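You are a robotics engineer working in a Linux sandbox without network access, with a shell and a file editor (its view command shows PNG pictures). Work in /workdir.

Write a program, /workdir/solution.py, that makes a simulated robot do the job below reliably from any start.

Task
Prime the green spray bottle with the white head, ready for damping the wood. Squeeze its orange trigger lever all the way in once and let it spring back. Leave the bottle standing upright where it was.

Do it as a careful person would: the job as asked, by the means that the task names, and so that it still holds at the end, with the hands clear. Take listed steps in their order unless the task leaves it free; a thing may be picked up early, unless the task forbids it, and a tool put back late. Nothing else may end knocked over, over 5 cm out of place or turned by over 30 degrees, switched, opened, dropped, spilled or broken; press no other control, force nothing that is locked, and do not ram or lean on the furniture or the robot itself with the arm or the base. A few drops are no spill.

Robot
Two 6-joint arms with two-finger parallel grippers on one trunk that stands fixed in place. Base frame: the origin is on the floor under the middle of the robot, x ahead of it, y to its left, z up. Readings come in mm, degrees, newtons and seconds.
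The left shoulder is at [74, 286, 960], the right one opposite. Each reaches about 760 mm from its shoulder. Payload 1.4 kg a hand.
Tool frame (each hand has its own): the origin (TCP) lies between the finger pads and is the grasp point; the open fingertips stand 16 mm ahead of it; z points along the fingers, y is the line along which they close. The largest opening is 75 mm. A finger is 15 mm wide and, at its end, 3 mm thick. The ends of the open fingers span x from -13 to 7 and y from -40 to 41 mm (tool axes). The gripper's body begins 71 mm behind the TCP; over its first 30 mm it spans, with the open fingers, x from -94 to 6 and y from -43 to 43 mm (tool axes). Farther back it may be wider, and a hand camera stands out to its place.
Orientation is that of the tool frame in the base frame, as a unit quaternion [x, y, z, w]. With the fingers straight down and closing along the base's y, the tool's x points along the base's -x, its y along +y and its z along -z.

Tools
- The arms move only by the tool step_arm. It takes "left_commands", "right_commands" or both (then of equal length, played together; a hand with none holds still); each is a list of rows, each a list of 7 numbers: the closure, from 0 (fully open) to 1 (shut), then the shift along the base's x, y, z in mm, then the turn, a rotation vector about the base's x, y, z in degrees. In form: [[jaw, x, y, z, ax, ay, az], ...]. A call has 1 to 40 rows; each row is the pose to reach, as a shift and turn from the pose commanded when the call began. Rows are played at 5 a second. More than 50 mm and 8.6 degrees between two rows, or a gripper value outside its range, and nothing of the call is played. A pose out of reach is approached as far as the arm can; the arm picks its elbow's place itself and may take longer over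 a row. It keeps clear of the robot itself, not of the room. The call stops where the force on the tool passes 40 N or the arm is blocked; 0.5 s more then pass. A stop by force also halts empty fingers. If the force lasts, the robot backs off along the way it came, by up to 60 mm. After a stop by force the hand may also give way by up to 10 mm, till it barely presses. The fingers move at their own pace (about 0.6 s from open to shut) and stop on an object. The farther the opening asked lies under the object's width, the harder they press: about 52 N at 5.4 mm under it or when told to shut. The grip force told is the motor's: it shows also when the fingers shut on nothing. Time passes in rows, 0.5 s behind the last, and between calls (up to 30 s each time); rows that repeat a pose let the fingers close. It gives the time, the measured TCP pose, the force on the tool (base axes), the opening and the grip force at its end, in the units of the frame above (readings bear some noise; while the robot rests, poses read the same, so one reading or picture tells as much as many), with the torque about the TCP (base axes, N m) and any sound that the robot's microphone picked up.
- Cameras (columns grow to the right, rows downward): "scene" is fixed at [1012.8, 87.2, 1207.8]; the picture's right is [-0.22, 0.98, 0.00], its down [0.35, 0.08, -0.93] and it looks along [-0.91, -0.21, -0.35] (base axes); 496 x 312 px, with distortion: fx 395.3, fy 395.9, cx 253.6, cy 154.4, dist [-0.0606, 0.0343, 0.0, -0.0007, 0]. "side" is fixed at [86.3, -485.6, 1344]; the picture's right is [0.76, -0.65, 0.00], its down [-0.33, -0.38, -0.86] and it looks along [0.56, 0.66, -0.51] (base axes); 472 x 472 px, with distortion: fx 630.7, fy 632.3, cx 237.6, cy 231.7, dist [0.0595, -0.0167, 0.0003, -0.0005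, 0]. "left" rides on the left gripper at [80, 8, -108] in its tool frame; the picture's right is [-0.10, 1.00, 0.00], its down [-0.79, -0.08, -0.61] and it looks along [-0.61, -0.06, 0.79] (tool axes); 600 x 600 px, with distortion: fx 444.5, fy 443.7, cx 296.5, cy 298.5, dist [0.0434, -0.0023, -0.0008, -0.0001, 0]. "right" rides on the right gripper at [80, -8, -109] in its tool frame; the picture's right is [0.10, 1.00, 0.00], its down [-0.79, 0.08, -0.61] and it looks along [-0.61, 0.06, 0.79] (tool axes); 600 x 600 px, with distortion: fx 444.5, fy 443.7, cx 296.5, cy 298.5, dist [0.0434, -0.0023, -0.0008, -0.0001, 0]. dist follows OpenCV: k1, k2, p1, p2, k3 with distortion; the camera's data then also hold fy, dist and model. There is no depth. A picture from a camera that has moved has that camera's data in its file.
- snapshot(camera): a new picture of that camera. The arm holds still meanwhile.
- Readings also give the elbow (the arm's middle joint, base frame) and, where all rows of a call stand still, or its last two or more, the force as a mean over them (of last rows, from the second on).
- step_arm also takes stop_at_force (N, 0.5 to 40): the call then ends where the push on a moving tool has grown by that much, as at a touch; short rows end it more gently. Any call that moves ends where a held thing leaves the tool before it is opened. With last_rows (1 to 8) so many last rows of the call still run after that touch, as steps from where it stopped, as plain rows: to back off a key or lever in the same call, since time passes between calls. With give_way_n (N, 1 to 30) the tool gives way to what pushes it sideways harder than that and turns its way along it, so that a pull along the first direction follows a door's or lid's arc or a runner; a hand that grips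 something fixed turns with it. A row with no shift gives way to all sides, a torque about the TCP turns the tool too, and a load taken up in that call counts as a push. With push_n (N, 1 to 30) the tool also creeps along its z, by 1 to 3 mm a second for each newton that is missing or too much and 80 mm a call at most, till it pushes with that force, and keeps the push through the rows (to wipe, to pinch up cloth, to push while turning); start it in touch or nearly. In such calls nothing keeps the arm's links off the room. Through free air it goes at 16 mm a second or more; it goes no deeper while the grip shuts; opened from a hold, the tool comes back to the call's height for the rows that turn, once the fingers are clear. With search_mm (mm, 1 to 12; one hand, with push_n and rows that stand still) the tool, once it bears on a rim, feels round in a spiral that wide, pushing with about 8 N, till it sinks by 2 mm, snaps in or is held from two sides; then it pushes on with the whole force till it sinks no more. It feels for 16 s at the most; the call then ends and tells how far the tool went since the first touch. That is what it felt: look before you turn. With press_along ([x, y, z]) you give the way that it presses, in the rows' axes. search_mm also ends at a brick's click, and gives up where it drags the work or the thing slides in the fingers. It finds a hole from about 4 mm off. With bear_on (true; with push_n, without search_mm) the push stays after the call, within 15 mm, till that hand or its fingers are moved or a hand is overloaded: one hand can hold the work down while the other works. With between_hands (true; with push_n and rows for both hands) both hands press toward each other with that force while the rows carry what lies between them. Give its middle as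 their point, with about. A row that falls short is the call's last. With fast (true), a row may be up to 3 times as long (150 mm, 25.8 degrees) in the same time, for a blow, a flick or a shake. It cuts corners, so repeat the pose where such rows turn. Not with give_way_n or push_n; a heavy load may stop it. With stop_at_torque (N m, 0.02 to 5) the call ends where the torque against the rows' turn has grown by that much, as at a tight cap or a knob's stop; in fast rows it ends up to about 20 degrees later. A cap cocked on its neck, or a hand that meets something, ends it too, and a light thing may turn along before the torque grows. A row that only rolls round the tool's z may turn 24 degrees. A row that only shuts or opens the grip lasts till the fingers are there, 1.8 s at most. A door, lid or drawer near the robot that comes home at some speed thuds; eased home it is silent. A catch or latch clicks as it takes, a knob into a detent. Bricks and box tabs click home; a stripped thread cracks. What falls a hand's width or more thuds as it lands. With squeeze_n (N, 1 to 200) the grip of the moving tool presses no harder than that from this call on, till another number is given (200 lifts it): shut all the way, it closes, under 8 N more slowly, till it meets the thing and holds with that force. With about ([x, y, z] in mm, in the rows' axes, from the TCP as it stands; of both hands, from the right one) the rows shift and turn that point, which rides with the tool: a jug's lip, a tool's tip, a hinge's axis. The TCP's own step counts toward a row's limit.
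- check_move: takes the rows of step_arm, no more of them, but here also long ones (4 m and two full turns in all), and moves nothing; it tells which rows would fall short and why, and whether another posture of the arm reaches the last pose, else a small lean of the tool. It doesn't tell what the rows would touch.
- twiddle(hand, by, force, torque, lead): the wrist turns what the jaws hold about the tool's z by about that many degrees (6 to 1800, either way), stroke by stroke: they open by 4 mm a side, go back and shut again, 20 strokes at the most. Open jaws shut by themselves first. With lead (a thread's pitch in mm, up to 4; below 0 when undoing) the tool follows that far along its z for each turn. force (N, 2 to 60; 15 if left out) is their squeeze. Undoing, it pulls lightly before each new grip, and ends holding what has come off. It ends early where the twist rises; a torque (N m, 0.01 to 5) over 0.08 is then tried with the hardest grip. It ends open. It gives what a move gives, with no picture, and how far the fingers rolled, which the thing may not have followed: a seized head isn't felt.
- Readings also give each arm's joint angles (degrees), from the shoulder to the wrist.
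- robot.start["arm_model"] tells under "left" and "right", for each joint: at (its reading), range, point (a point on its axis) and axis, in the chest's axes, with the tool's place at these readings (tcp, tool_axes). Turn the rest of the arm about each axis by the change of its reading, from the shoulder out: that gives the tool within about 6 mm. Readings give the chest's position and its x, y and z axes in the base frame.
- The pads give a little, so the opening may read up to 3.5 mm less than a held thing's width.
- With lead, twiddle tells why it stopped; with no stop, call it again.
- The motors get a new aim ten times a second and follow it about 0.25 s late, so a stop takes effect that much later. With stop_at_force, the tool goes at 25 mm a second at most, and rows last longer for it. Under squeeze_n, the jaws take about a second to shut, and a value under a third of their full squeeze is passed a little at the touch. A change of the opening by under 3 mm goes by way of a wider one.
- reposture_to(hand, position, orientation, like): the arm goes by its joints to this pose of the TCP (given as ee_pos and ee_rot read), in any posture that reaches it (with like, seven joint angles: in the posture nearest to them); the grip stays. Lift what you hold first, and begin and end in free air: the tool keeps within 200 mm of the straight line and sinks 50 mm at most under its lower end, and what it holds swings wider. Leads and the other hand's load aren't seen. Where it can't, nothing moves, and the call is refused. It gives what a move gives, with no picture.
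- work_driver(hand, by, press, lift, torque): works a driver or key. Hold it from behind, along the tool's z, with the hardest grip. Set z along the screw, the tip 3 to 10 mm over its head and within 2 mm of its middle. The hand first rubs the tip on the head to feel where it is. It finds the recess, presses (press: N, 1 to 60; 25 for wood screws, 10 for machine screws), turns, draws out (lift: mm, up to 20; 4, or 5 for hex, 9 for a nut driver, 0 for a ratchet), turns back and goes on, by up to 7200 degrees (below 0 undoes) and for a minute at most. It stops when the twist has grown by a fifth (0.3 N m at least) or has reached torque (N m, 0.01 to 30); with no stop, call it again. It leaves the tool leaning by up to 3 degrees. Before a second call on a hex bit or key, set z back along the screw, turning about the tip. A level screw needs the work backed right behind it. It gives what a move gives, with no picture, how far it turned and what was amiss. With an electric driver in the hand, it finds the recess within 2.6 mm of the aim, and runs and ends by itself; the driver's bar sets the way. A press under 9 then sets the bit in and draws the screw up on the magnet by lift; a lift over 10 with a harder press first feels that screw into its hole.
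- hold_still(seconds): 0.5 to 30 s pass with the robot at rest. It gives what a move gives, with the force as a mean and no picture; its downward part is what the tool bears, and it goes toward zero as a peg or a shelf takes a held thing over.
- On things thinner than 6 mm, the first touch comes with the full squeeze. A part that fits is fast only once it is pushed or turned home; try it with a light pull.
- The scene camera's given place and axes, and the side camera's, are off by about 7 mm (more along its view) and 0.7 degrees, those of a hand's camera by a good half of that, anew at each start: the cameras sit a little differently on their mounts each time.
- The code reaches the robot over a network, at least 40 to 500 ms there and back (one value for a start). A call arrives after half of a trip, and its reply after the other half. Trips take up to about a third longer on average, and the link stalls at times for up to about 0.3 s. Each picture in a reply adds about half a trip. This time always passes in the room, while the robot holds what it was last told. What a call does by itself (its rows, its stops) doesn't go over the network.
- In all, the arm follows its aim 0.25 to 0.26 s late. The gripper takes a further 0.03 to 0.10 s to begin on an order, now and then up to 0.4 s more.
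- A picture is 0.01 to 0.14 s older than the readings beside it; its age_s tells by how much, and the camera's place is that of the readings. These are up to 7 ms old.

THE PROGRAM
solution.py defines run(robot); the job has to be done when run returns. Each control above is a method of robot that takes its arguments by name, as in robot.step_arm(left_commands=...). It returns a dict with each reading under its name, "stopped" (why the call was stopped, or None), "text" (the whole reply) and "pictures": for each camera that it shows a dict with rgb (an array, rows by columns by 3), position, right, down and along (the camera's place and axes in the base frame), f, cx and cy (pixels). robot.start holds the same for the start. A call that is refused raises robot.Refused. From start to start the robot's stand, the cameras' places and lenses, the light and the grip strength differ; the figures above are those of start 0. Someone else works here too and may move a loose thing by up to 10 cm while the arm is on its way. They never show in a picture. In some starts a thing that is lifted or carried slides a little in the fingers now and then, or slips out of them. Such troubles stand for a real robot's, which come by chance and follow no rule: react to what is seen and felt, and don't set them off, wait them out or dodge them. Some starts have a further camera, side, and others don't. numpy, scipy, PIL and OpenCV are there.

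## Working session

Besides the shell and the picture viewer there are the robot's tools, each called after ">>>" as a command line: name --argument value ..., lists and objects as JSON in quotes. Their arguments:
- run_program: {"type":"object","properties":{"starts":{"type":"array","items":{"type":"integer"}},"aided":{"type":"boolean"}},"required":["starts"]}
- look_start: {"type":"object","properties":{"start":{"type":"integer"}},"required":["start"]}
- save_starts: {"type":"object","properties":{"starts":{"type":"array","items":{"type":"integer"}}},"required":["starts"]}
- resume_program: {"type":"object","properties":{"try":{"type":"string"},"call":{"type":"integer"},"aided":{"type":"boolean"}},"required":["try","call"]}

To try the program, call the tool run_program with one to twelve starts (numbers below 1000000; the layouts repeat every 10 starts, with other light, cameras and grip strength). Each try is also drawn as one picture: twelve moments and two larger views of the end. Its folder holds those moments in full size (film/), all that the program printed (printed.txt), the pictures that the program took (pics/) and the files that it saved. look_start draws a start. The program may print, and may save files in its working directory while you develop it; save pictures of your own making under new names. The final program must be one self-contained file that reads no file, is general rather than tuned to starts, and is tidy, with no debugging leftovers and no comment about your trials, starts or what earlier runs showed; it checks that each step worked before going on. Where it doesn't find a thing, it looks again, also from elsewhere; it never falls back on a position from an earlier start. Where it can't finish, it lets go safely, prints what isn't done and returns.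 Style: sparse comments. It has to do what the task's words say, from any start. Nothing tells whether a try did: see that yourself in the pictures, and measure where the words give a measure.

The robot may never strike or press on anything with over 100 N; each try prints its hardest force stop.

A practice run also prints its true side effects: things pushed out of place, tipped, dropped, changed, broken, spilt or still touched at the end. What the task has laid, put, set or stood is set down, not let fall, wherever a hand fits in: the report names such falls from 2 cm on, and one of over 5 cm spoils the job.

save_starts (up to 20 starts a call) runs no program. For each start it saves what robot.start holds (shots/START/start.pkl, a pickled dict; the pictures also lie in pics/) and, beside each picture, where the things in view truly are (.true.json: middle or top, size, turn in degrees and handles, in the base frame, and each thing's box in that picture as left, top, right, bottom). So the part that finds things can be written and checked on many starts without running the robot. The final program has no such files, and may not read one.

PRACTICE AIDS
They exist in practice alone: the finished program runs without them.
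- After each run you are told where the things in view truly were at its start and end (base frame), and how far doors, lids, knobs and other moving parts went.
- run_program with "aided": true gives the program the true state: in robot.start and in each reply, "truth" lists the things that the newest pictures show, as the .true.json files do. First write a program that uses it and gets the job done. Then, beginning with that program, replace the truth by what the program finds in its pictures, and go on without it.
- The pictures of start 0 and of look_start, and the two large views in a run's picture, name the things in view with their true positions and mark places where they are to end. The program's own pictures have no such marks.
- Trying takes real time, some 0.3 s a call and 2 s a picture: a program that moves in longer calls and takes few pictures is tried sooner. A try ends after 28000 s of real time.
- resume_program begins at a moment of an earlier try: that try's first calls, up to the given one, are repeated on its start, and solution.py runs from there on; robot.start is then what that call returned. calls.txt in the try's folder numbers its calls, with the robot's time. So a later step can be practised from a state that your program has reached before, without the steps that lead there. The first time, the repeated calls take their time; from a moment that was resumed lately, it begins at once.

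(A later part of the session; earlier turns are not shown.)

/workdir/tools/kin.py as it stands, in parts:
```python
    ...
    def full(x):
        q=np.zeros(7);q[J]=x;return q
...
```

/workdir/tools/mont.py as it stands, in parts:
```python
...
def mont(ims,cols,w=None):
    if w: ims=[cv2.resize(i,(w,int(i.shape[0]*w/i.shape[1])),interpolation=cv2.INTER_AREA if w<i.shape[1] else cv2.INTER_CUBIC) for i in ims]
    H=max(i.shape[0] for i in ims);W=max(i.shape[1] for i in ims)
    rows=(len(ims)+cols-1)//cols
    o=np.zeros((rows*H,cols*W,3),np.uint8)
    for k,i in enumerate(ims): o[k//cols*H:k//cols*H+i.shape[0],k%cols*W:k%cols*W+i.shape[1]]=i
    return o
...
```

View /workdir/v/a.png

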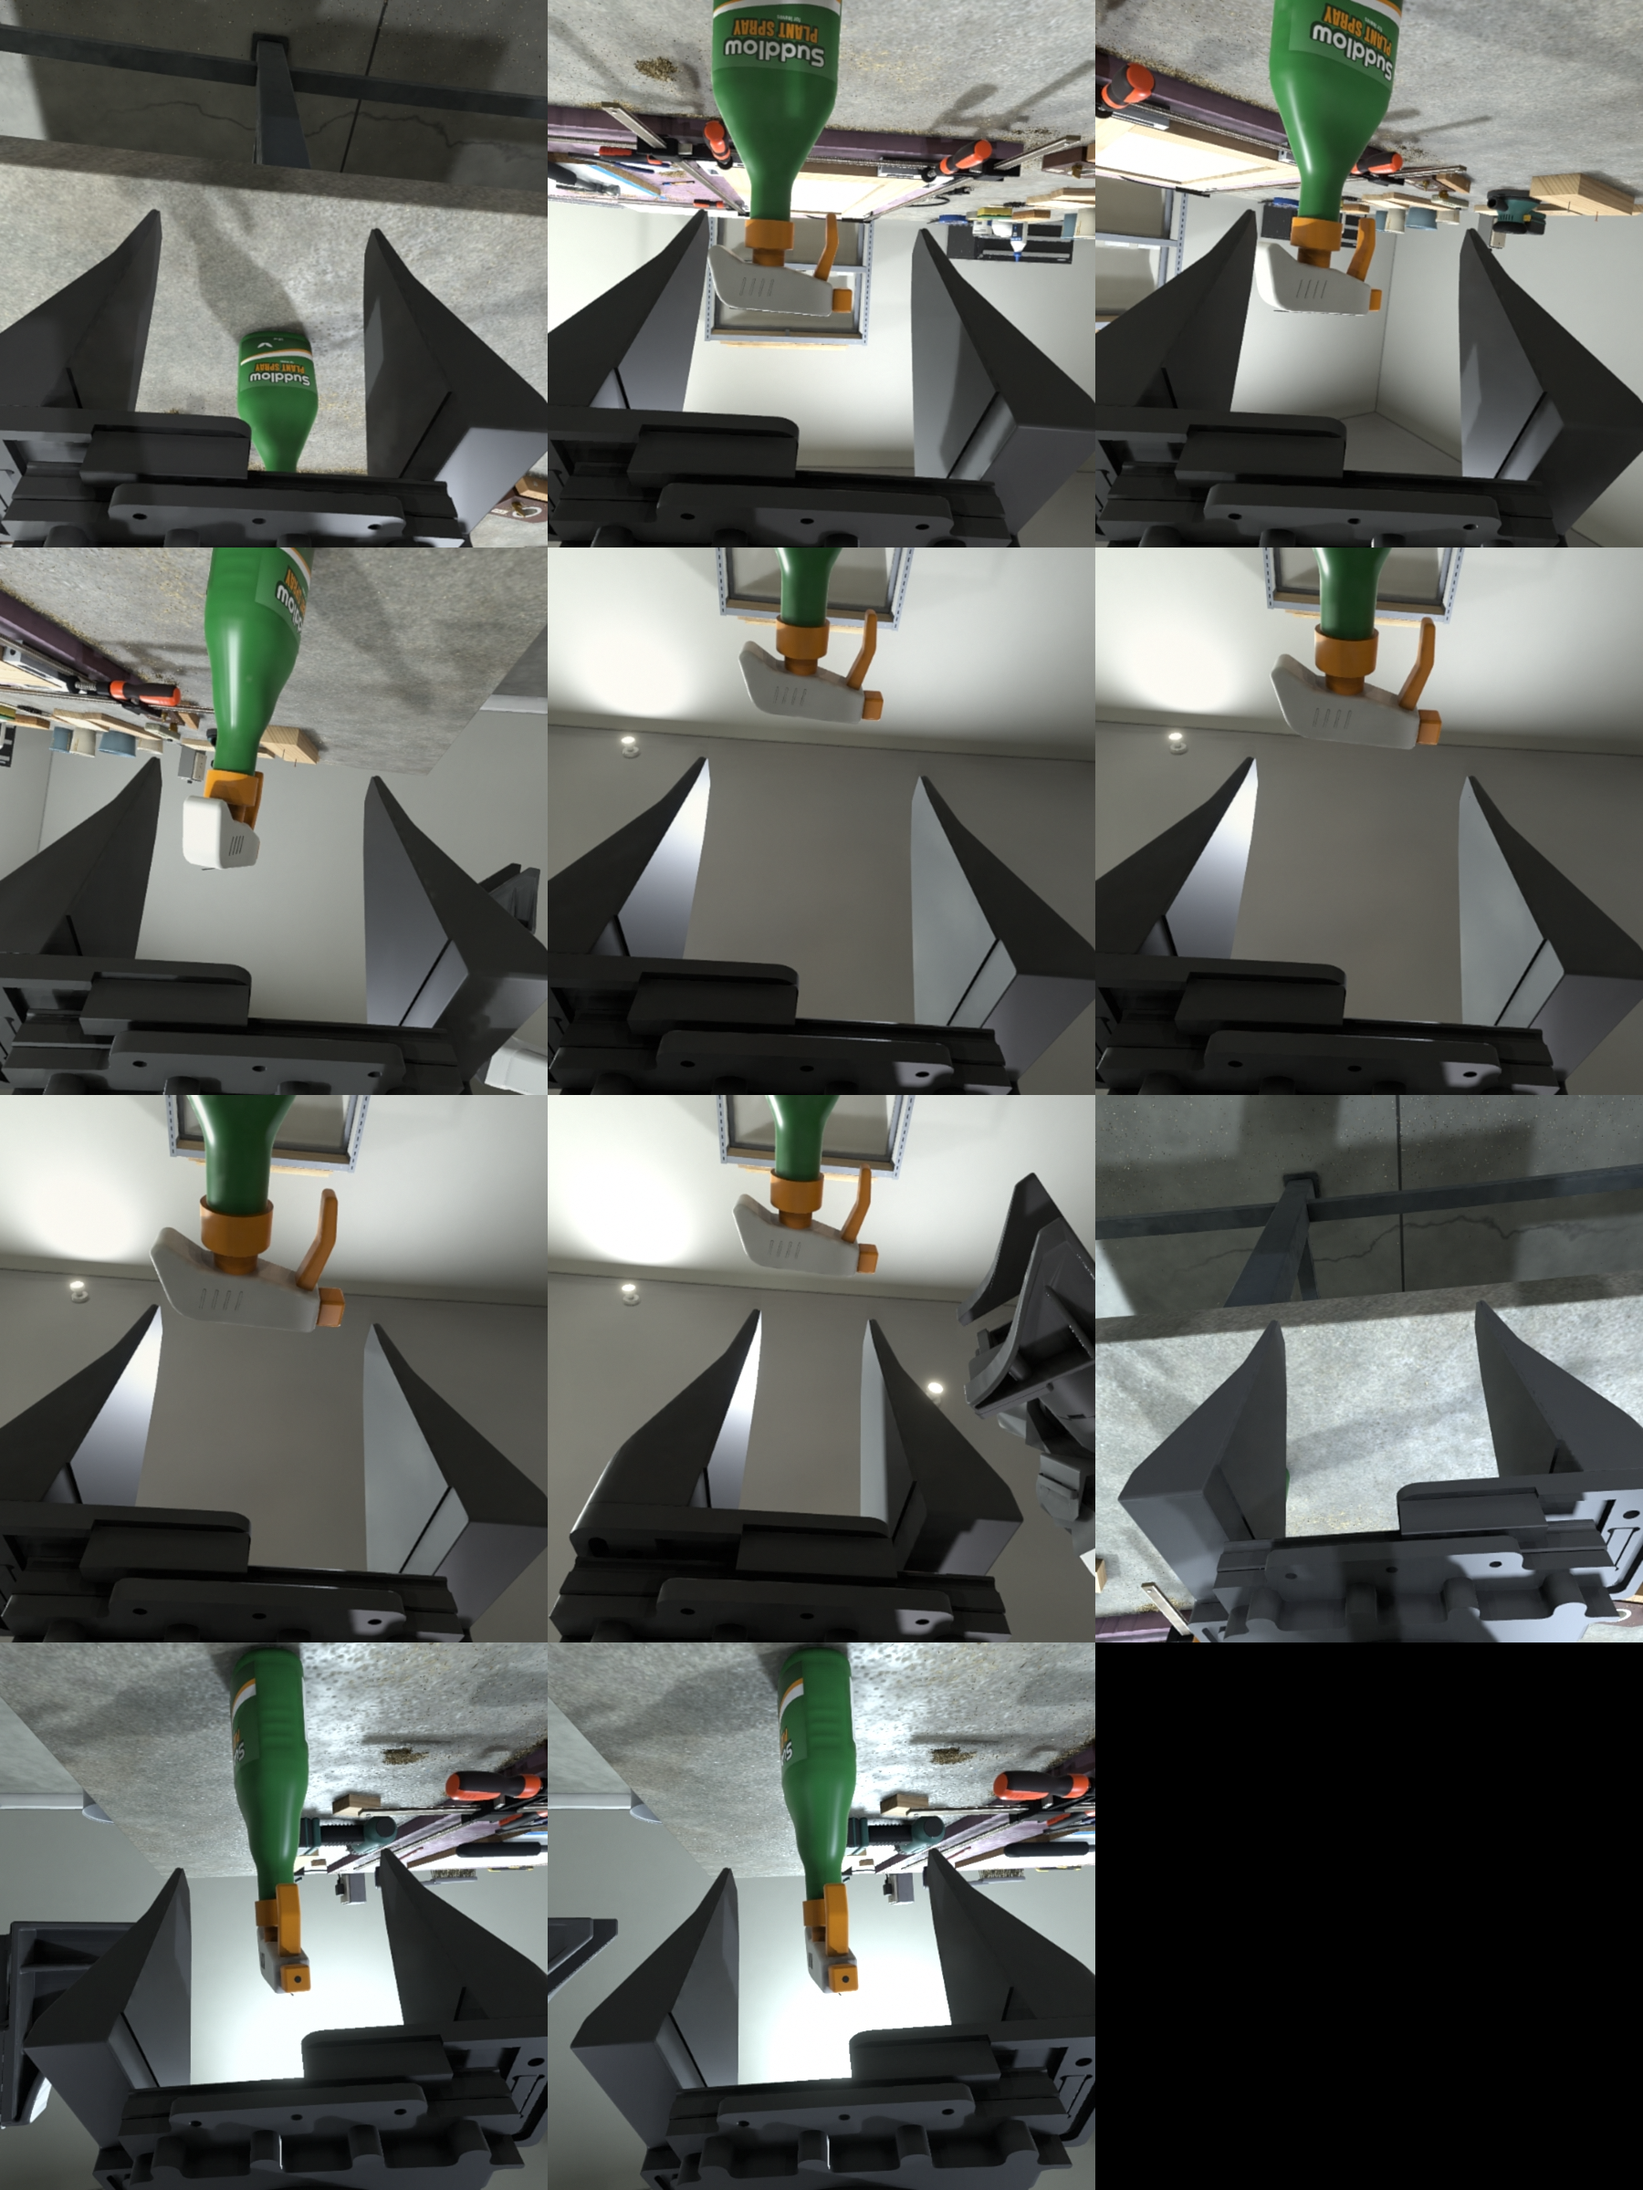

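```bash
cd /workdir; cat > tools/z2.py <<'E'
import cv2,json,numpy as np,sys
sys.path.insert(0,'tools');from mont import mont
P='runs/002_start0/pics/'
def cr(f,x0,y0,x1,y1,s,g=1):
    im=cv2.imread(f)[y0:y1,x0:x1]
    im=(255*(im/255.)**g).astype(np.uint8)
    return cv2.resize(im,None,fx=s,fy=s,interpolation=cv2.INTER_CUBIC)
cv2.imwrite('v/z.png',mont([cr(P+'005_right.png',165,190,365,370,4.5),cr(P+'019_right.png',150,60,430,310,3.2),cr(P+'024_left.png',220,220,420,400,4.5),cr(P+'008_right.png',150,190,350,370,4.5)],2))
ims=[]
for i in range(12):
    ims.append(cr(f'shots/{i}/pics/000_right.png',120,190,470,330,1.8,0.7))
cv2.imwrite('v/z2.png',mont(ims,3))
E
python3 tools/z2.py; python3 - <<'E'
import pickle,numpy as np
from scipy.spatial.transform import Rotation as Rot
np.set_printoptions(precision=3,suppress=True,linewidth=200)
for i in range(0,20,3):
    d=pickle.load(open(f'/workdir/shots/{i}/start.pkl','rb'))
    for h in('right','left'):
        p=d['pictures'][h];R=Rot.from_quat(d[h+'_ee_rot'])
        print(i,h,R.inv().apply(p['position']-d[h+'_ee_pos']),R.inv().apply(p['along']),p['f'],p['cx'],p['cy'],p['dist'])
E
```

```text
0 right [  80.385   -8.941 -108.768] [-0.609  0.059  0.791] 444.5 296.5 298.5 [ 0.043 -0.002 -0.001 -0.     0.   ]
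0 left [  80.235    7.98  -108.305] [-0.608 -0.06   0.791] 444.5 296.5 298.5 [ 0.043 -0.002 -0.001 -0.     0.   ]
3 right [  81.116   -7.786 -108.649] [-0.61   0.059  0.79 ] 444.5 296.5 298.5 [ 0.043 -0.002 -0.001 -0.     0.   ]
3 left [  80.377    8.178 -109.681] [-0.61  -0.059  0.79 ] 444.5 296.5 298.5 [ 0.043 -0.002 -0.001 -0.     0.   ]
6 right [  81.4     -7.632 -108.565] [-0.611  0.059  0.789] 444.5 296.5 298.5 [ 0.043 -0.002 -0.001 -0.     0.   ]
6 left [  80.271    8.043 -109.509] [-0.61 -0.06  0.79] 444.5 296.5 298.5 [ 0.043 -0.002 -0.001 -0.     0.   ]
9 right [  78.8     -7.847 -108.849] [-0.609  0.059  0.791] 444.5 296.5 298.5 [ 0.043 -0.002 -0.001 -0.     0.   ]
9 left [  80.275    7.478 -109.484] [-0.611 -0.059  0.789] 444.5 296.5 298.5 [ 0.043 -0.002 -0.001 -0.     0.   ]
12 right [  78.851   -7.19  -108.731] [-0.609  0.058  0.791] 444.5 296.5 298.5 [ 0.043 -0.002 -0.001 -0.     0.   ]
12 left [  79.668    7.446 -109.506] [-0.609 -0.059  0.791] 444.5 296.5 298.5 [ 0.043 -0.002 -0.001 -0.     0.   ]
15 right [  81.168   -9.052 -108.786] [-0.607  0.06   0.792] 444.5 296.5 298.5 [ 0.043 -0.002 -0.001 -0.     0.   ]
15 left [  80.874    7.513 -109.557] [-0.608 -0.06   0.792] 444.5 296.5 298.5 [ 0.043 -0.002 -0.001 -0.     0.   ]
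18 right [  79.238   -8.814 -108.675] [-0.609  0.06   0.791] 444.5 296.5 298.5 [ 0.043 -0.002 -0.001 -0.     0.   ]
18 left [  82.069    7.155 -107.975] [-0.609 -0.059  0.791] 444.5 296.5 298.5 [ 0.043 -0.002 -0.001 -0.     0.   ]
```

View /workdir/v/z.png

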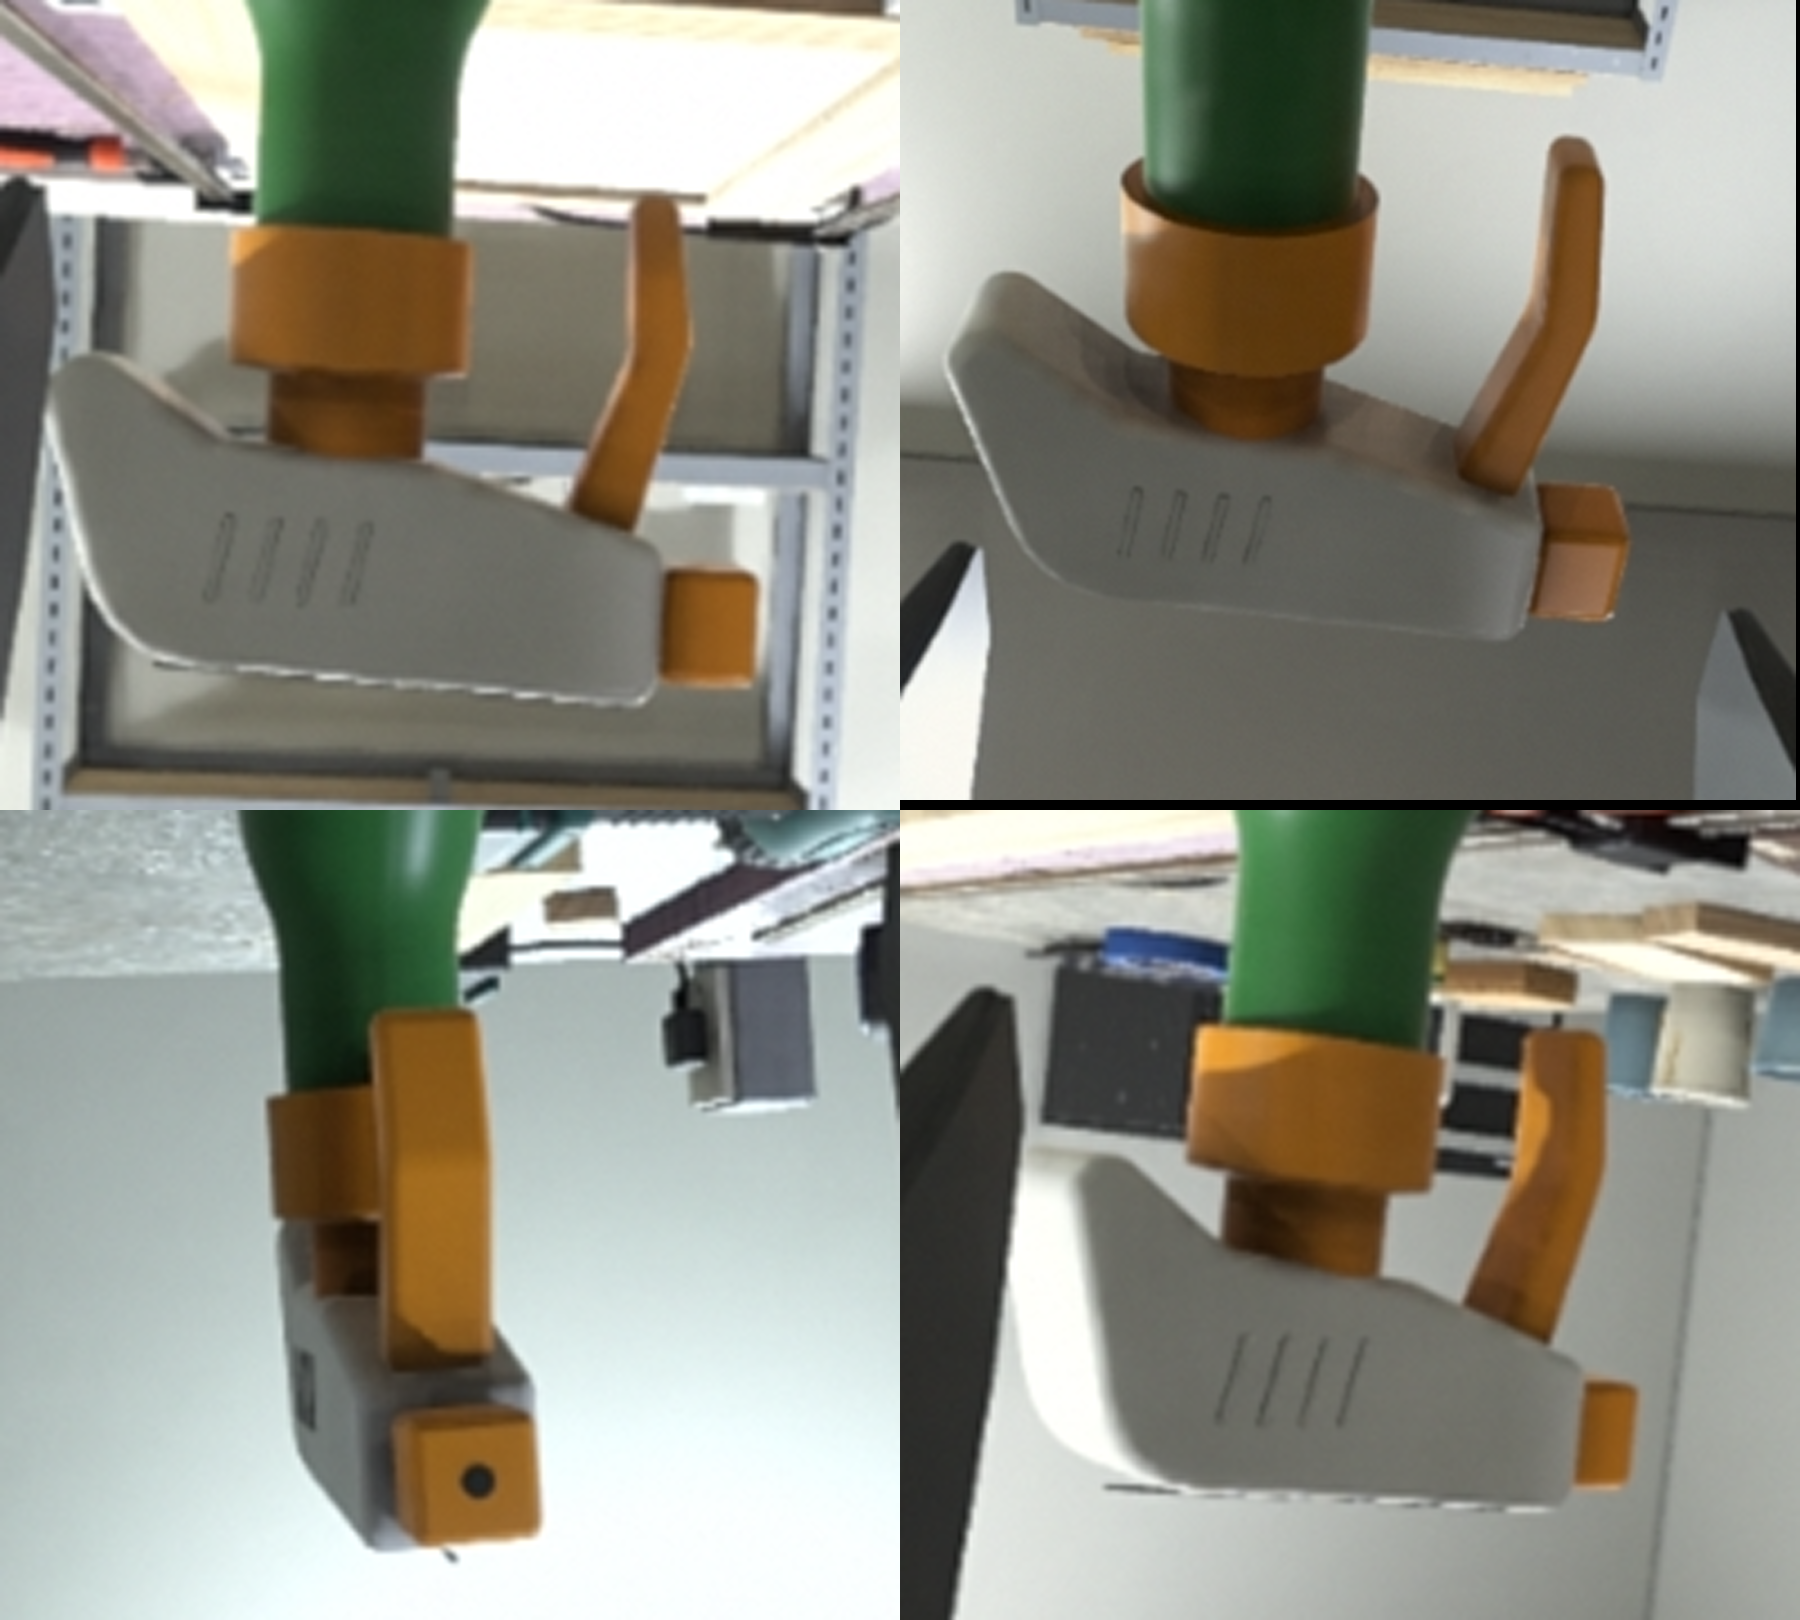

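View /workdir/v/z2.png

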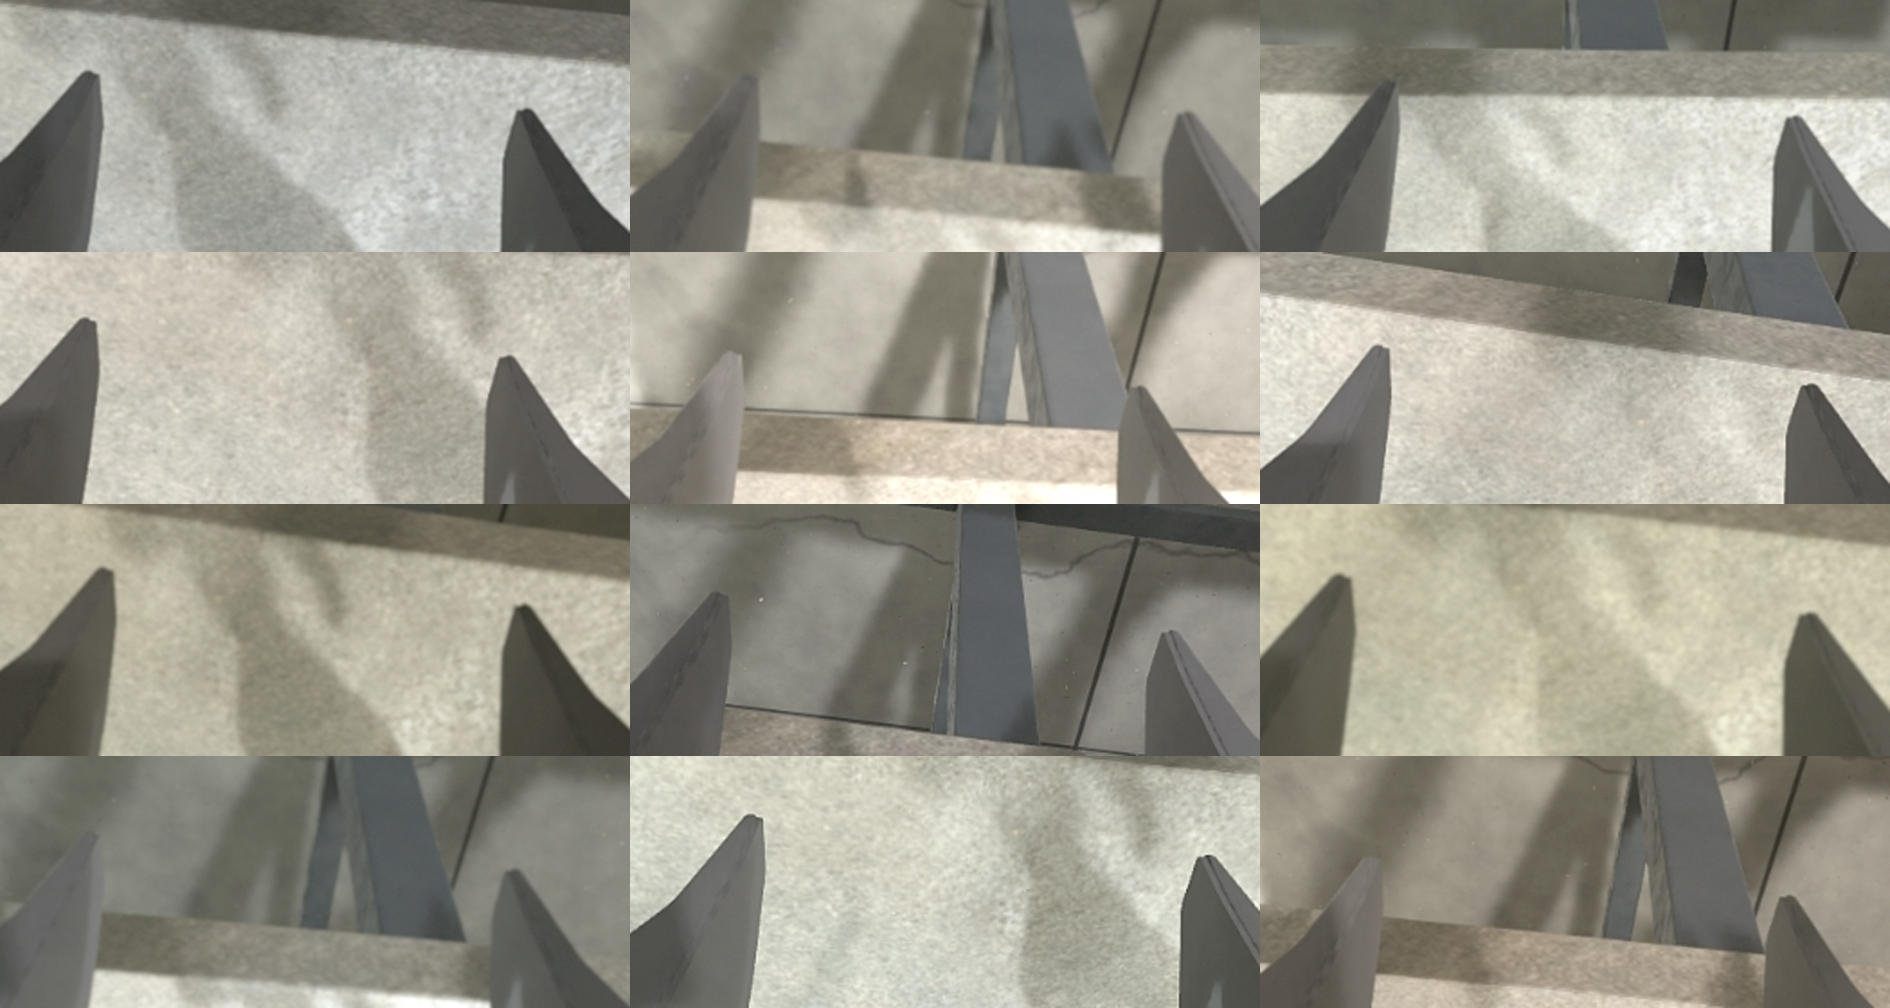

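```bash
cd /workdir; cat > tools/model.py <<'E'
import cv2,numpy as np,pickle,json
from scipy.spatial.transform import Rotation as Rot
from scipy.ndimage import map_coordinates
GREEN,ORANGE,WHITE=1,2,3
ZS=[2,10,80,92,102,112,122,132,140,147,154,167]
D0=dict(rc=16,c0=166.5,c1=185,rs=10.5,n0=46,n1=57.5,nz=213.5,nh=7.5,nw=7.5,tw=7,
  t0b=34,t0f=43.5,kb=40.5,kf=48.5,kz=179,kzb=179,eb=39.5,ef=45.5,ez=159.5,hw=13,hf=45.5,hz0=197,hz1=205,ex=2.4)
for z,a,b in zip(ZS,[37,40,40,39.5,37,32.5,27,21.5,17,14,13,13],[24,26,26,25.5,24,22,19.5,17,15,13.5,13,13]):
    D0[f'a{z}']=a;D0[f'b{z}']=b
def ring(a,b,z,e=2.,n=32):
    t=np.arange(n)*2*np.pi/n;c,s=np.cos(t),np.sin(t)
    return np.c_[a*np.sign(c)*abs(c)**(2/e),b*np.sign(s)*abs(s)**(2/e),np.full(n,z)]
def slab(pr,w): return np.array([[u,v,z] for u,z in pr for v in(-w,w)],float)
def build(D,ang=0):
    P=[]
    def e(z): return 2+(D['ex']-2)*np.clip((150-z)/55,0,1)
    rs=[ring(D[f'a{z}'],D[f'b{z}'],z,e(z)) for z in ZS]
    for a,b in zip(rs,rs[1:]): P.append(('body',GREEN,np.r_[a,b],0))
    P.append(('collar',ORANGE,np.r_[ring(D['rc'],D['rc'],D['c0']),ring(D['rc'],D['rc'],D['c1'])],0))
    P.append(('stem',ORANGE,np.r_[ring(D['rs'],D['rs'],D['c1']),ring(D['rs'],D['rs'],D['hz0'])],0))
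    r=1.5
    up=[(D['t0b']+r+1,201),(D['t0f']-r,202.5),(D['kf']-r,D['kz']),(D['kb']+r,D['kzb'])]
    lo=[(D['kb']+r,D['kzb']),(D['kf']-r,D['kz']),(D['ef']-r,D['ez']+r),(D['eb']+r,D['ez']+r)]
    for pr in(up,lo): P.append(('trigger',ORANGE,slab(pr,D['tw']-r),r))
    P.append(('nozzle',ORANGE,slab([(u,D['nz']+s*(D['nh']-r)) for u in(D['n0']+r,D['n1']-r) for s in(-1,1)],D['nw']-r),r))
    h=3
    P.append(('head',WHITE,slab([(-17,D['hz0']+h-1),(10,D['hz0']+h),(D['hf']-h,D['hz1']+h),(D['hf']-h,222),(-22,220),(-30,213)],D['hw']-h),h))
    P.append(('head',WHITE,slab([(-17,D['hz0']+h-1),(-30,213),(-37,191),(-34,188)],D['hw']-h),h))
    return P
class View:
    def __init__(s,pic):
        s.rgb=np.asarray(pic['rgb']);s.pos=np.array(pic['position'],float)
        s.ax=Rot.from_matrix(np.array([pic['right'],pic['down'],pic['along']],float)).as_matrix()
        s.f=np.array([pic['f'],pic.get('fy',pic['f'])]);s.c=np.array([pic['cx'],pic['cy']]);s.dist=np.array(pic.get('dist',[0]*5),float)
        s.im=cv2.GaussianBlur(s.rgb.astype(np.float32),(0,0),0.7)
        hsv=cv2.cvtColor(s.im/255,cv2.COLOR_RGB2HSV);h,sa,v=hsv[...,0],hsv[...,1],hsv[...,2]
        ramp=lambda x,a,b:np.clip((x-a)/(b-a),0,1)
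        s.cls={GREEN:ramp(h,75,95)*ramp(h,170,155)*ramp(sa,.2,.4)*ramp(v,.03,.08),ORANGE:ramp(h,12,19)*ramp(h,55,46)*ramp(sa,.42,.6)*ramp(v,.1,.2)}
    def project(s,X):
        c=(X-s.pos)@s.ax.T;z=np.maximum(c[:,2],1);x,y=c[:,0]/z,c[:,1]/z
        k1,k2,p1,p2,k3=s.dist;r=np.minimum(x*x+y*y,1.5);g=1+r*(k1+r*(k2+r*k3))
        return np.c_[x*g+2*p1*x*y+p2*(r+2*x*x),y*g+p1*(r+2*y*y)+2*p2*x*y]*s.f+s.c,z
def order(P,eye):
    def key(i):
        n,c,V,r=P[i]
        if n in('head','nozzle'):
            return (0 if eye[2]<198+max(eye[0]-10,0)*.25*0 else 3,(1 if eye[0]>46 else -1) if n=='nozzle' else 0)
        if n=='trigger': return (2 if eye[0]>25 else .5,0)
        return (1,-abs(V[:,2].mean()-eye[2]))
    return sorted(range(len(P)),key=key)
def samples(v,P,p,R,step=3):
    lab=np.zeros(v.rgb.shape[:2],np.uint8);S=[];off=np.cumsum([0]+[len(q[2]) for q in P])
    for i in order(P,R.inv().apply(v.pos-p)):
        n,c,V,r=P[i];uv,z=v.project(R.apply(V)+p)
        h=cv2.convexHull(uv.astype(np.float32),returnPoints=False)[:,0];rp=r*v.f[0]/z.mean()
        poly=np.round(uv[h]*16).astype(np.int32)
        cv2.fillConvexPoly(lab,poly,c,shift=4)
        if rp>.7: cv2.polylines(lab,[poly],True,c,max(1,int(round(2*rp-.5))),shift=4)
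        if c==WHITE: continue
        a,b=h,np.roll(h,-1);d=uv[b]-uv[a];L=np.linalg.norm(d,axis=1)+1e-9;cs=np.r_[0,np.cumsum(L)]
        t=np.arange(step/2,cs[-1],step);k=np.searchsorted(cs,t)-1;t=(t-cs[k])/L[k]
        nn=np.c_[d[k,1],-d[k,0]]/L[k,None];q=uv[a[k]]+t[:,None]*d[k]
        nn*=np.sign(((q-uv[h].mean(0))*nn).sum(1))[:,None]
        S.append(np.c_[a[k]+off[i],b[k]+off[i],t,nn,q+rp*nn,np.full(len(t),rp),np.full(len(t),c),np.full(len(t),i)])
    S=np.concatenate(S)
    at=lambda q:map_coordinates(lab,q.T[::-1],order=0,cval=9)
    li,lo=at(S[:,5:7]-1.5*S[:,3:5]),at(S[:,5:7]+2.5*S[:,3:5])
    ok=(li==S[:,8])&(lo!=S[:,8])&(lo!=9)&(lo!=WHITE)&((S[:,8]==ORANGE)|(lo==0))|((li==S[:,8])&(lo==WHITE)&np.isin(S[:,9],[i for i in range(len(P)) if P[i][0] in('nozzle','trigger')])&(abs(S[:,3])>.6))
    return S[ok],lab
def edges(v,S,rng):
    t=np.arange(-rng-3,rng+3.01,.5);Q=S[:,None,5:7]+t[None,:,None]*S[:,None,3:5]
    g=lambda im:map_coordinates(im,[Q[...,1],Q[...,0]],order=1,mode='nearest')
    col=np.stack([g(v.im[...,k]) for k in range(3)],-1)
    cl=np.where(S[:,8:9]==GREEN,g(v.cls[GREEN]),g(v.cls[ORANGE]))
    gr=np.linalg.norm(col[:,7:-5]-col[:,5:-7],axis=-1)
    sc=np.maximum(cl[:,:-12],cl[:,2:-10])*(1-np.minimum(cl[:,12:],cl[:,10:-2]));t=t[6:-6]
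    w=gr*sc*np.exp(-.5*(t/rng)**2);k=w.argmax(1);i=np.arange(len(S))
    ww=gr**2*(abs(t[None]-t[k][:,None])<=1.5)
    e=(ww*t).sum(1)/(ww.sum(1)+1e-9)
    return e,(sc[i,k]>.3)&(gr[i,k]>4)
def resid(v,P,p,R,S,e):
    V=np.concatenate([q[2] for q in P]);X=V[S[:,0].astype(int)]*(1-S[:,2:3])+V[S[:,1].astype(int)]*S[:,2:3]
    uv,_=v.project(R.apply(X)+p)
    return ((uv-S[:,5:7])*S[:,3:5]).sum(1)+S[:,7]-e
def fit(v,P,p,R,tilt=4,rngs=(25,18,12,8,5,3,3)):
    piv=np.array([0,0,180.])
    for rng in rngs:
        S,lab=samples(v,P,p,R);e,ok=edges(v,S,rng);S,e=S[ok],e[ok]
        def ap(x):
            R2=Rot.from_rotvec(x[3:],degrees=True)*R;return p+R.apply(piv)-R2.apply(piv)+x[:3],R2
        def f(x):
            p2,R2=ap(x);return np.r_[resid(v,P,p2,R2,S,e),np.degrees(R2.apply([0,0,1])[:2])/tilt*3,x[:3]/30,x[5]/15]
        x=np.zeros(6)
        for it in range(4):
            r=f(x);J=np.stack([(f(x+d*.01)-r)/.01 for d in np.eye(6)],1)
            w=np.ones(len(r));w[:len(S)]=1/np.sqrt(1+(r[:len(S)]/(rng/4))**2)
            x=x-np.linalg.lstsq(J*w[:,None],r*w,rcond=None)[0]
        p,R=ap(x)
    return p,R,ok.mean(),np.median(abs(r[:len(S)]))
def draw(v,P,p,R,s=4,m=25):
    S,lab=samples(v,P,p,R);e,ok=edges(v,S,3)
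    ys,xs=np.nonzero(lab);x0,y0=max(xs.min()-m,0),max(ys.min()-m,0)
    s=min(s,800/(ys.max()+m-y0),800/(xs.max()+m-x0))
    im=cv2.resize(v.rgb[y0:ys.max()+m,x0:xs.max()+m,::-1],None,fx=s,fy=s,interpolation=cv2.INTER_CUBIC)
    for q,o in zip(S[:,5:7],ok): cv2.circle(im,tuple(int(round(t)) for t in (q-[x0,y0]+.5)*s-.5),1,(255,0,0) if o else (0,0,255),-1)
    for c in cv2.findContours((lab==WHITE).astype(np.uint8),cv2.RETR_LIST,cv2.CHAIN_APPROX_NONE)[0]:
        for q in c[::3,0]: cv2.circle(im,tuple(int(t) for t in (q-[x0,y0]+.5)*s),1,(255,0,255),-1)
    return im
E
cat > tools/fit0.py <<'E'
import sys;sys.path.insert(0,'tools')
from model import *;from mont import mont
np.set_printoptions(precision=1,suppress=True,linewidth=200)
log=pickle.load(open('runs/002_start0/log.pkl','rb'))
P=build(D0);ims=[];out=[]
for name,c,r in log:
    if c in('scene','side') or name=='l2':continue
    v=View(r['pictures'][c]);p=np.array([565,-101,800.]);R=Rot.from_euler('z',90,degrees=True)
    # centre the orange parts first
    n,l,st,ce=cv2.connectedComponentsWithStats((v.cls[ORANGE]>.8).astype(np.uint8))
    uv,z=v.project(np.array([p+[0,0,180]]));big=[i for i in range(1,n) if st[i,4]>500]
    i=min(big,key=lambda i:np.linalg.norm(ce[i]-uv[0]));d=(ce[i]-uv[0])/v.f*z[0];p=p+d@v.ax[:2]
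    p,R,fr,md=fit(v,P,p,R);print(name,p+R.apply([0,0,175]),R.as_euler('zyx',degrees=True),round(fr,2),round(md,2))
    ims.append(draw(v,P,p,R));out.append((v,p,R,'hand'))
cv2.imwrite('v/a.png',mont(ims,4))
for i in range(20):
    d=pickle.load(open(f'shots/{i}/start.pkl','rb'))
    for c in('scene','side'):
        t=[x for x in json.load(open(f'shots/{i}/pics/000_{c}.true.json'))['things'] if x['name']=='water spray bottle'][0]
        v=View(d['pictures'][c]);p0=np.array(t['centre'])+[0,-9,-112];R=Rot.from_euler('z',90,degrees=True)
        p,R,fr,md=fit(v,P,p0,R,.7,(14,10,8,5,3,3));print(i,c,p-p0,v.ax@(p-p0),R.as_euler('zyx',degrees=True),round(fr,2),round(md,2));out.append((v,p,R,p0))
pickle.dump(out,open('v/fits.pkl','wb'))
E
time python3 tools/fit0.py
```

```text
level0 [ 569.3 -113.5  947.9] [100.9   5.5  -1. ] 0.77 0.55
level35 [ 564.9 -114.3  943. ] [84.7  5.8 -0.7] 0.8 0.52
level70 [ 568.2 -109.2  953.6] [86.6  5.3 -1.8] 0.89 1.09
s150 [ 585.  -106.3  949.1] [100.2  -0.1  -0.5] 0.86 0.77
s100 [ 584.  -106.4  949.8] [98.2  0.4 -0.2] 0.78 0.82
s65 [ 584.5 -105.   941. ] [106.2  -2.1   1.2] 0.52 1.04
l1 [ 568.  -122.9  974.1] [88.9 -1.9 -0.3] 0.79 0.68
half [ 584.4 -106.3  949.3] [100.   -0.4  -0.5] 0.83 0.8
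0 scene [-6.7  2.5 -8.7] [4.  6.  8.6] [90.5  0.1  0.7] 0.94 0.96
0 side [ -0.6   9.1 -13.9] [-6.3  8.7 12.7] [91.2 -0.1 -0.2] 0.97 1.01
1 scene [ 4.3  1.2 -8.3] [-1.2  9.3 -1.6] [87.   0.   0.2] 0.95 0.69
1 side [-1.2  2.4 -3.3] [-0.1  4.2 -0.7] [90.9 -0.1  0.3] 0.95 0.82
2 scene [-9.7 -3.8 -4.3] [ 1.6  0.4 11.2] [87.6  0.1  0.2] 0.95 0.68
2 side [-11.3  -9.4 -13.4] [-11.3   4.9  15.6] [89.4  0.1 -0. ] 0.98 0.63
3 scene [ 7.6 -3.6  3.8] [-5.3 -6.   4.5] [92.  -0.1  0.1] 0.96 0.63
3 side [ 9.3 -0.7 -2.3] [ 1.6  6.8 -6.6] [96.1 -0.1  0. ] 0.94 0.78
4 scene [ -4.5   5.7 -13.5] [ 2.5  9.5 11.8] [89.7  0.2 -0.3] 0.93 0.85
4 side [ 136.   -96.7 -164. ] [-53.5  22.9 226.6] [86.2 -0.1  0.1] 0.85 0.8
5 scene [10.3  3.4 -5.5] [ 3.   9.6 -6.8] [99.7 -0.   0.1] 1.0 0.57
5 side [  80.   -53.1 -101.1] [-37.1  19.9 132.9] [83.  -0.1  0.1] 0.9 1.46
6 scene [ -8.1  -1.3 -10.1] [-3.5  5.6 11.2] [91.7  0.  -0.1] 0.95 0.85
6 side [  3.1   2.7 -13.1] [ 1.2  7.4 11.5] [89.  -0.2 -0.1] 0.94 0.72
7 scene [ 0.9 -9.  -9. ] [-6.6  5.5  9.4] [88.4  0.1  0.1] 0.93 0.75
7 side [ 11.6   2.6 -19.5] [ 6.6  4.1 21.5] [90.9  0.1  0. ] 0.96 0.71
8 scene [-1.  -1.1 -6. ] [0.2 5.5 2.8] [88.6  0.1  0.1] 0.95 0.55
8 side [10.1  0.3 -8.3] [ 2.8 12.1 -3.8] [94.3 -0.2 -0.1] 0.95 0.56
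9 scene [ 10.4 -11.7  -4.8] [ -9.    8.8 -10.4] [95.1  0.  -0.2] 0.94 0.62
9 side [ 140.7  104.2 -149.4] [ 25.7   0.3 228.7] [107.5   0.    0. ] 0.85 1.26
10 scene [16.4 -5.1  1.8] [ -3.7   2.1 -16.7] [100.9  -0.   -0.1] 1.0 0.57
10 side [ -9.3 -17.7  -2.8] [-1.3 -1.3 20.2] [89.7  0.3  0.3] 0.93 0.79
11 scene [-10.    5.5  -5.8] [9.1 2.5 8.6] [89.1  0.1  0.4] 0.95 0.86
11 side [  3.5  -1.6 -10.9] [-2.3  7.8  8.2] [91.1 -0.1  0.4] 0.92 0.87
12 scene [-6.  -1.8 -7.6] [-4.5  8.6 -1.6] [92.9  0.  -0. ] 0.96 0.68
12 side [ -9.4  -1.4 -10.4] [-0.5  1.7 14. ] [95.3  0.   0.4] 1.0 0.99
13 scene [ 7.3  9.6 -9.7] [ 8.2 11.8 -5.8] [81.2 -0.   0.3] 0.97 0.82
13 side [  7.3 -10.   -4.5] [-0.1  1.7 13.1] [89.2 -0.4  0.4] 0.83 1.04
14 scene [-19.4   4.6  -8. ] [ 4.7 -0.2 21. ] [96.2  0.  -0.1] 0.99 0.75
14 side [  88.9   83.3 -116.6] [ 24.5   2.3 166.8] [102.3  -0.   -0. ] 0.87 1.39
15 scene [ 7.9 -5.9  4.9] [-9.9 -4.7 -1.6] [90.   0.2  0.2] 0.94 0.78
15 side [ -5.2   6.9 -23.5] [ 5.  13.7 20.4] [90.4  0.  -0. ] 0.93 0.65
16 scene [-1.9 -8.2 -0.1] [-7.8  1.2 -3. ] [90.9  0.2 -0.2] 0.93 0.73
16 side [  82.8  -93.1 -101.1] [-25.6   1.4 158.4] [84.1 -0.1  0.1] 0.9 1.27
17 scene [-9.  -3.4 -3.7] [3.9 1.8 9.4] [88.1  0.1  0.1] 0.95 0.65
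17 side [ 0.2 -1.  -3.4] [0.8 3.  1.8] [89.5 -0.1 -0.1] 0.94 0.76
18 scene [12.3 -2.3  3.7] [ -3.2  -1.  -12.6] [92.3 -0.2 -0.4] 0.97 0.77
18 side [  3.6   8.7 -12.7] [-2.1  3.1 15.3] [89.2 -0.1 -0.1] 0.92 0.75
19 scene [ -6.3 -14.1  -6.4] [-8.4  0.2 14.4] [89.6 -0.1  0.1] 0.95 0.7
19 side [ -9.3   0.9 -13.8] [ 0.6  3.9 16.2] [89.3  0.1  0.1] 0.98 0.51
real	0m17.001s
user	0m6.805s
sys	0m10.160s
```

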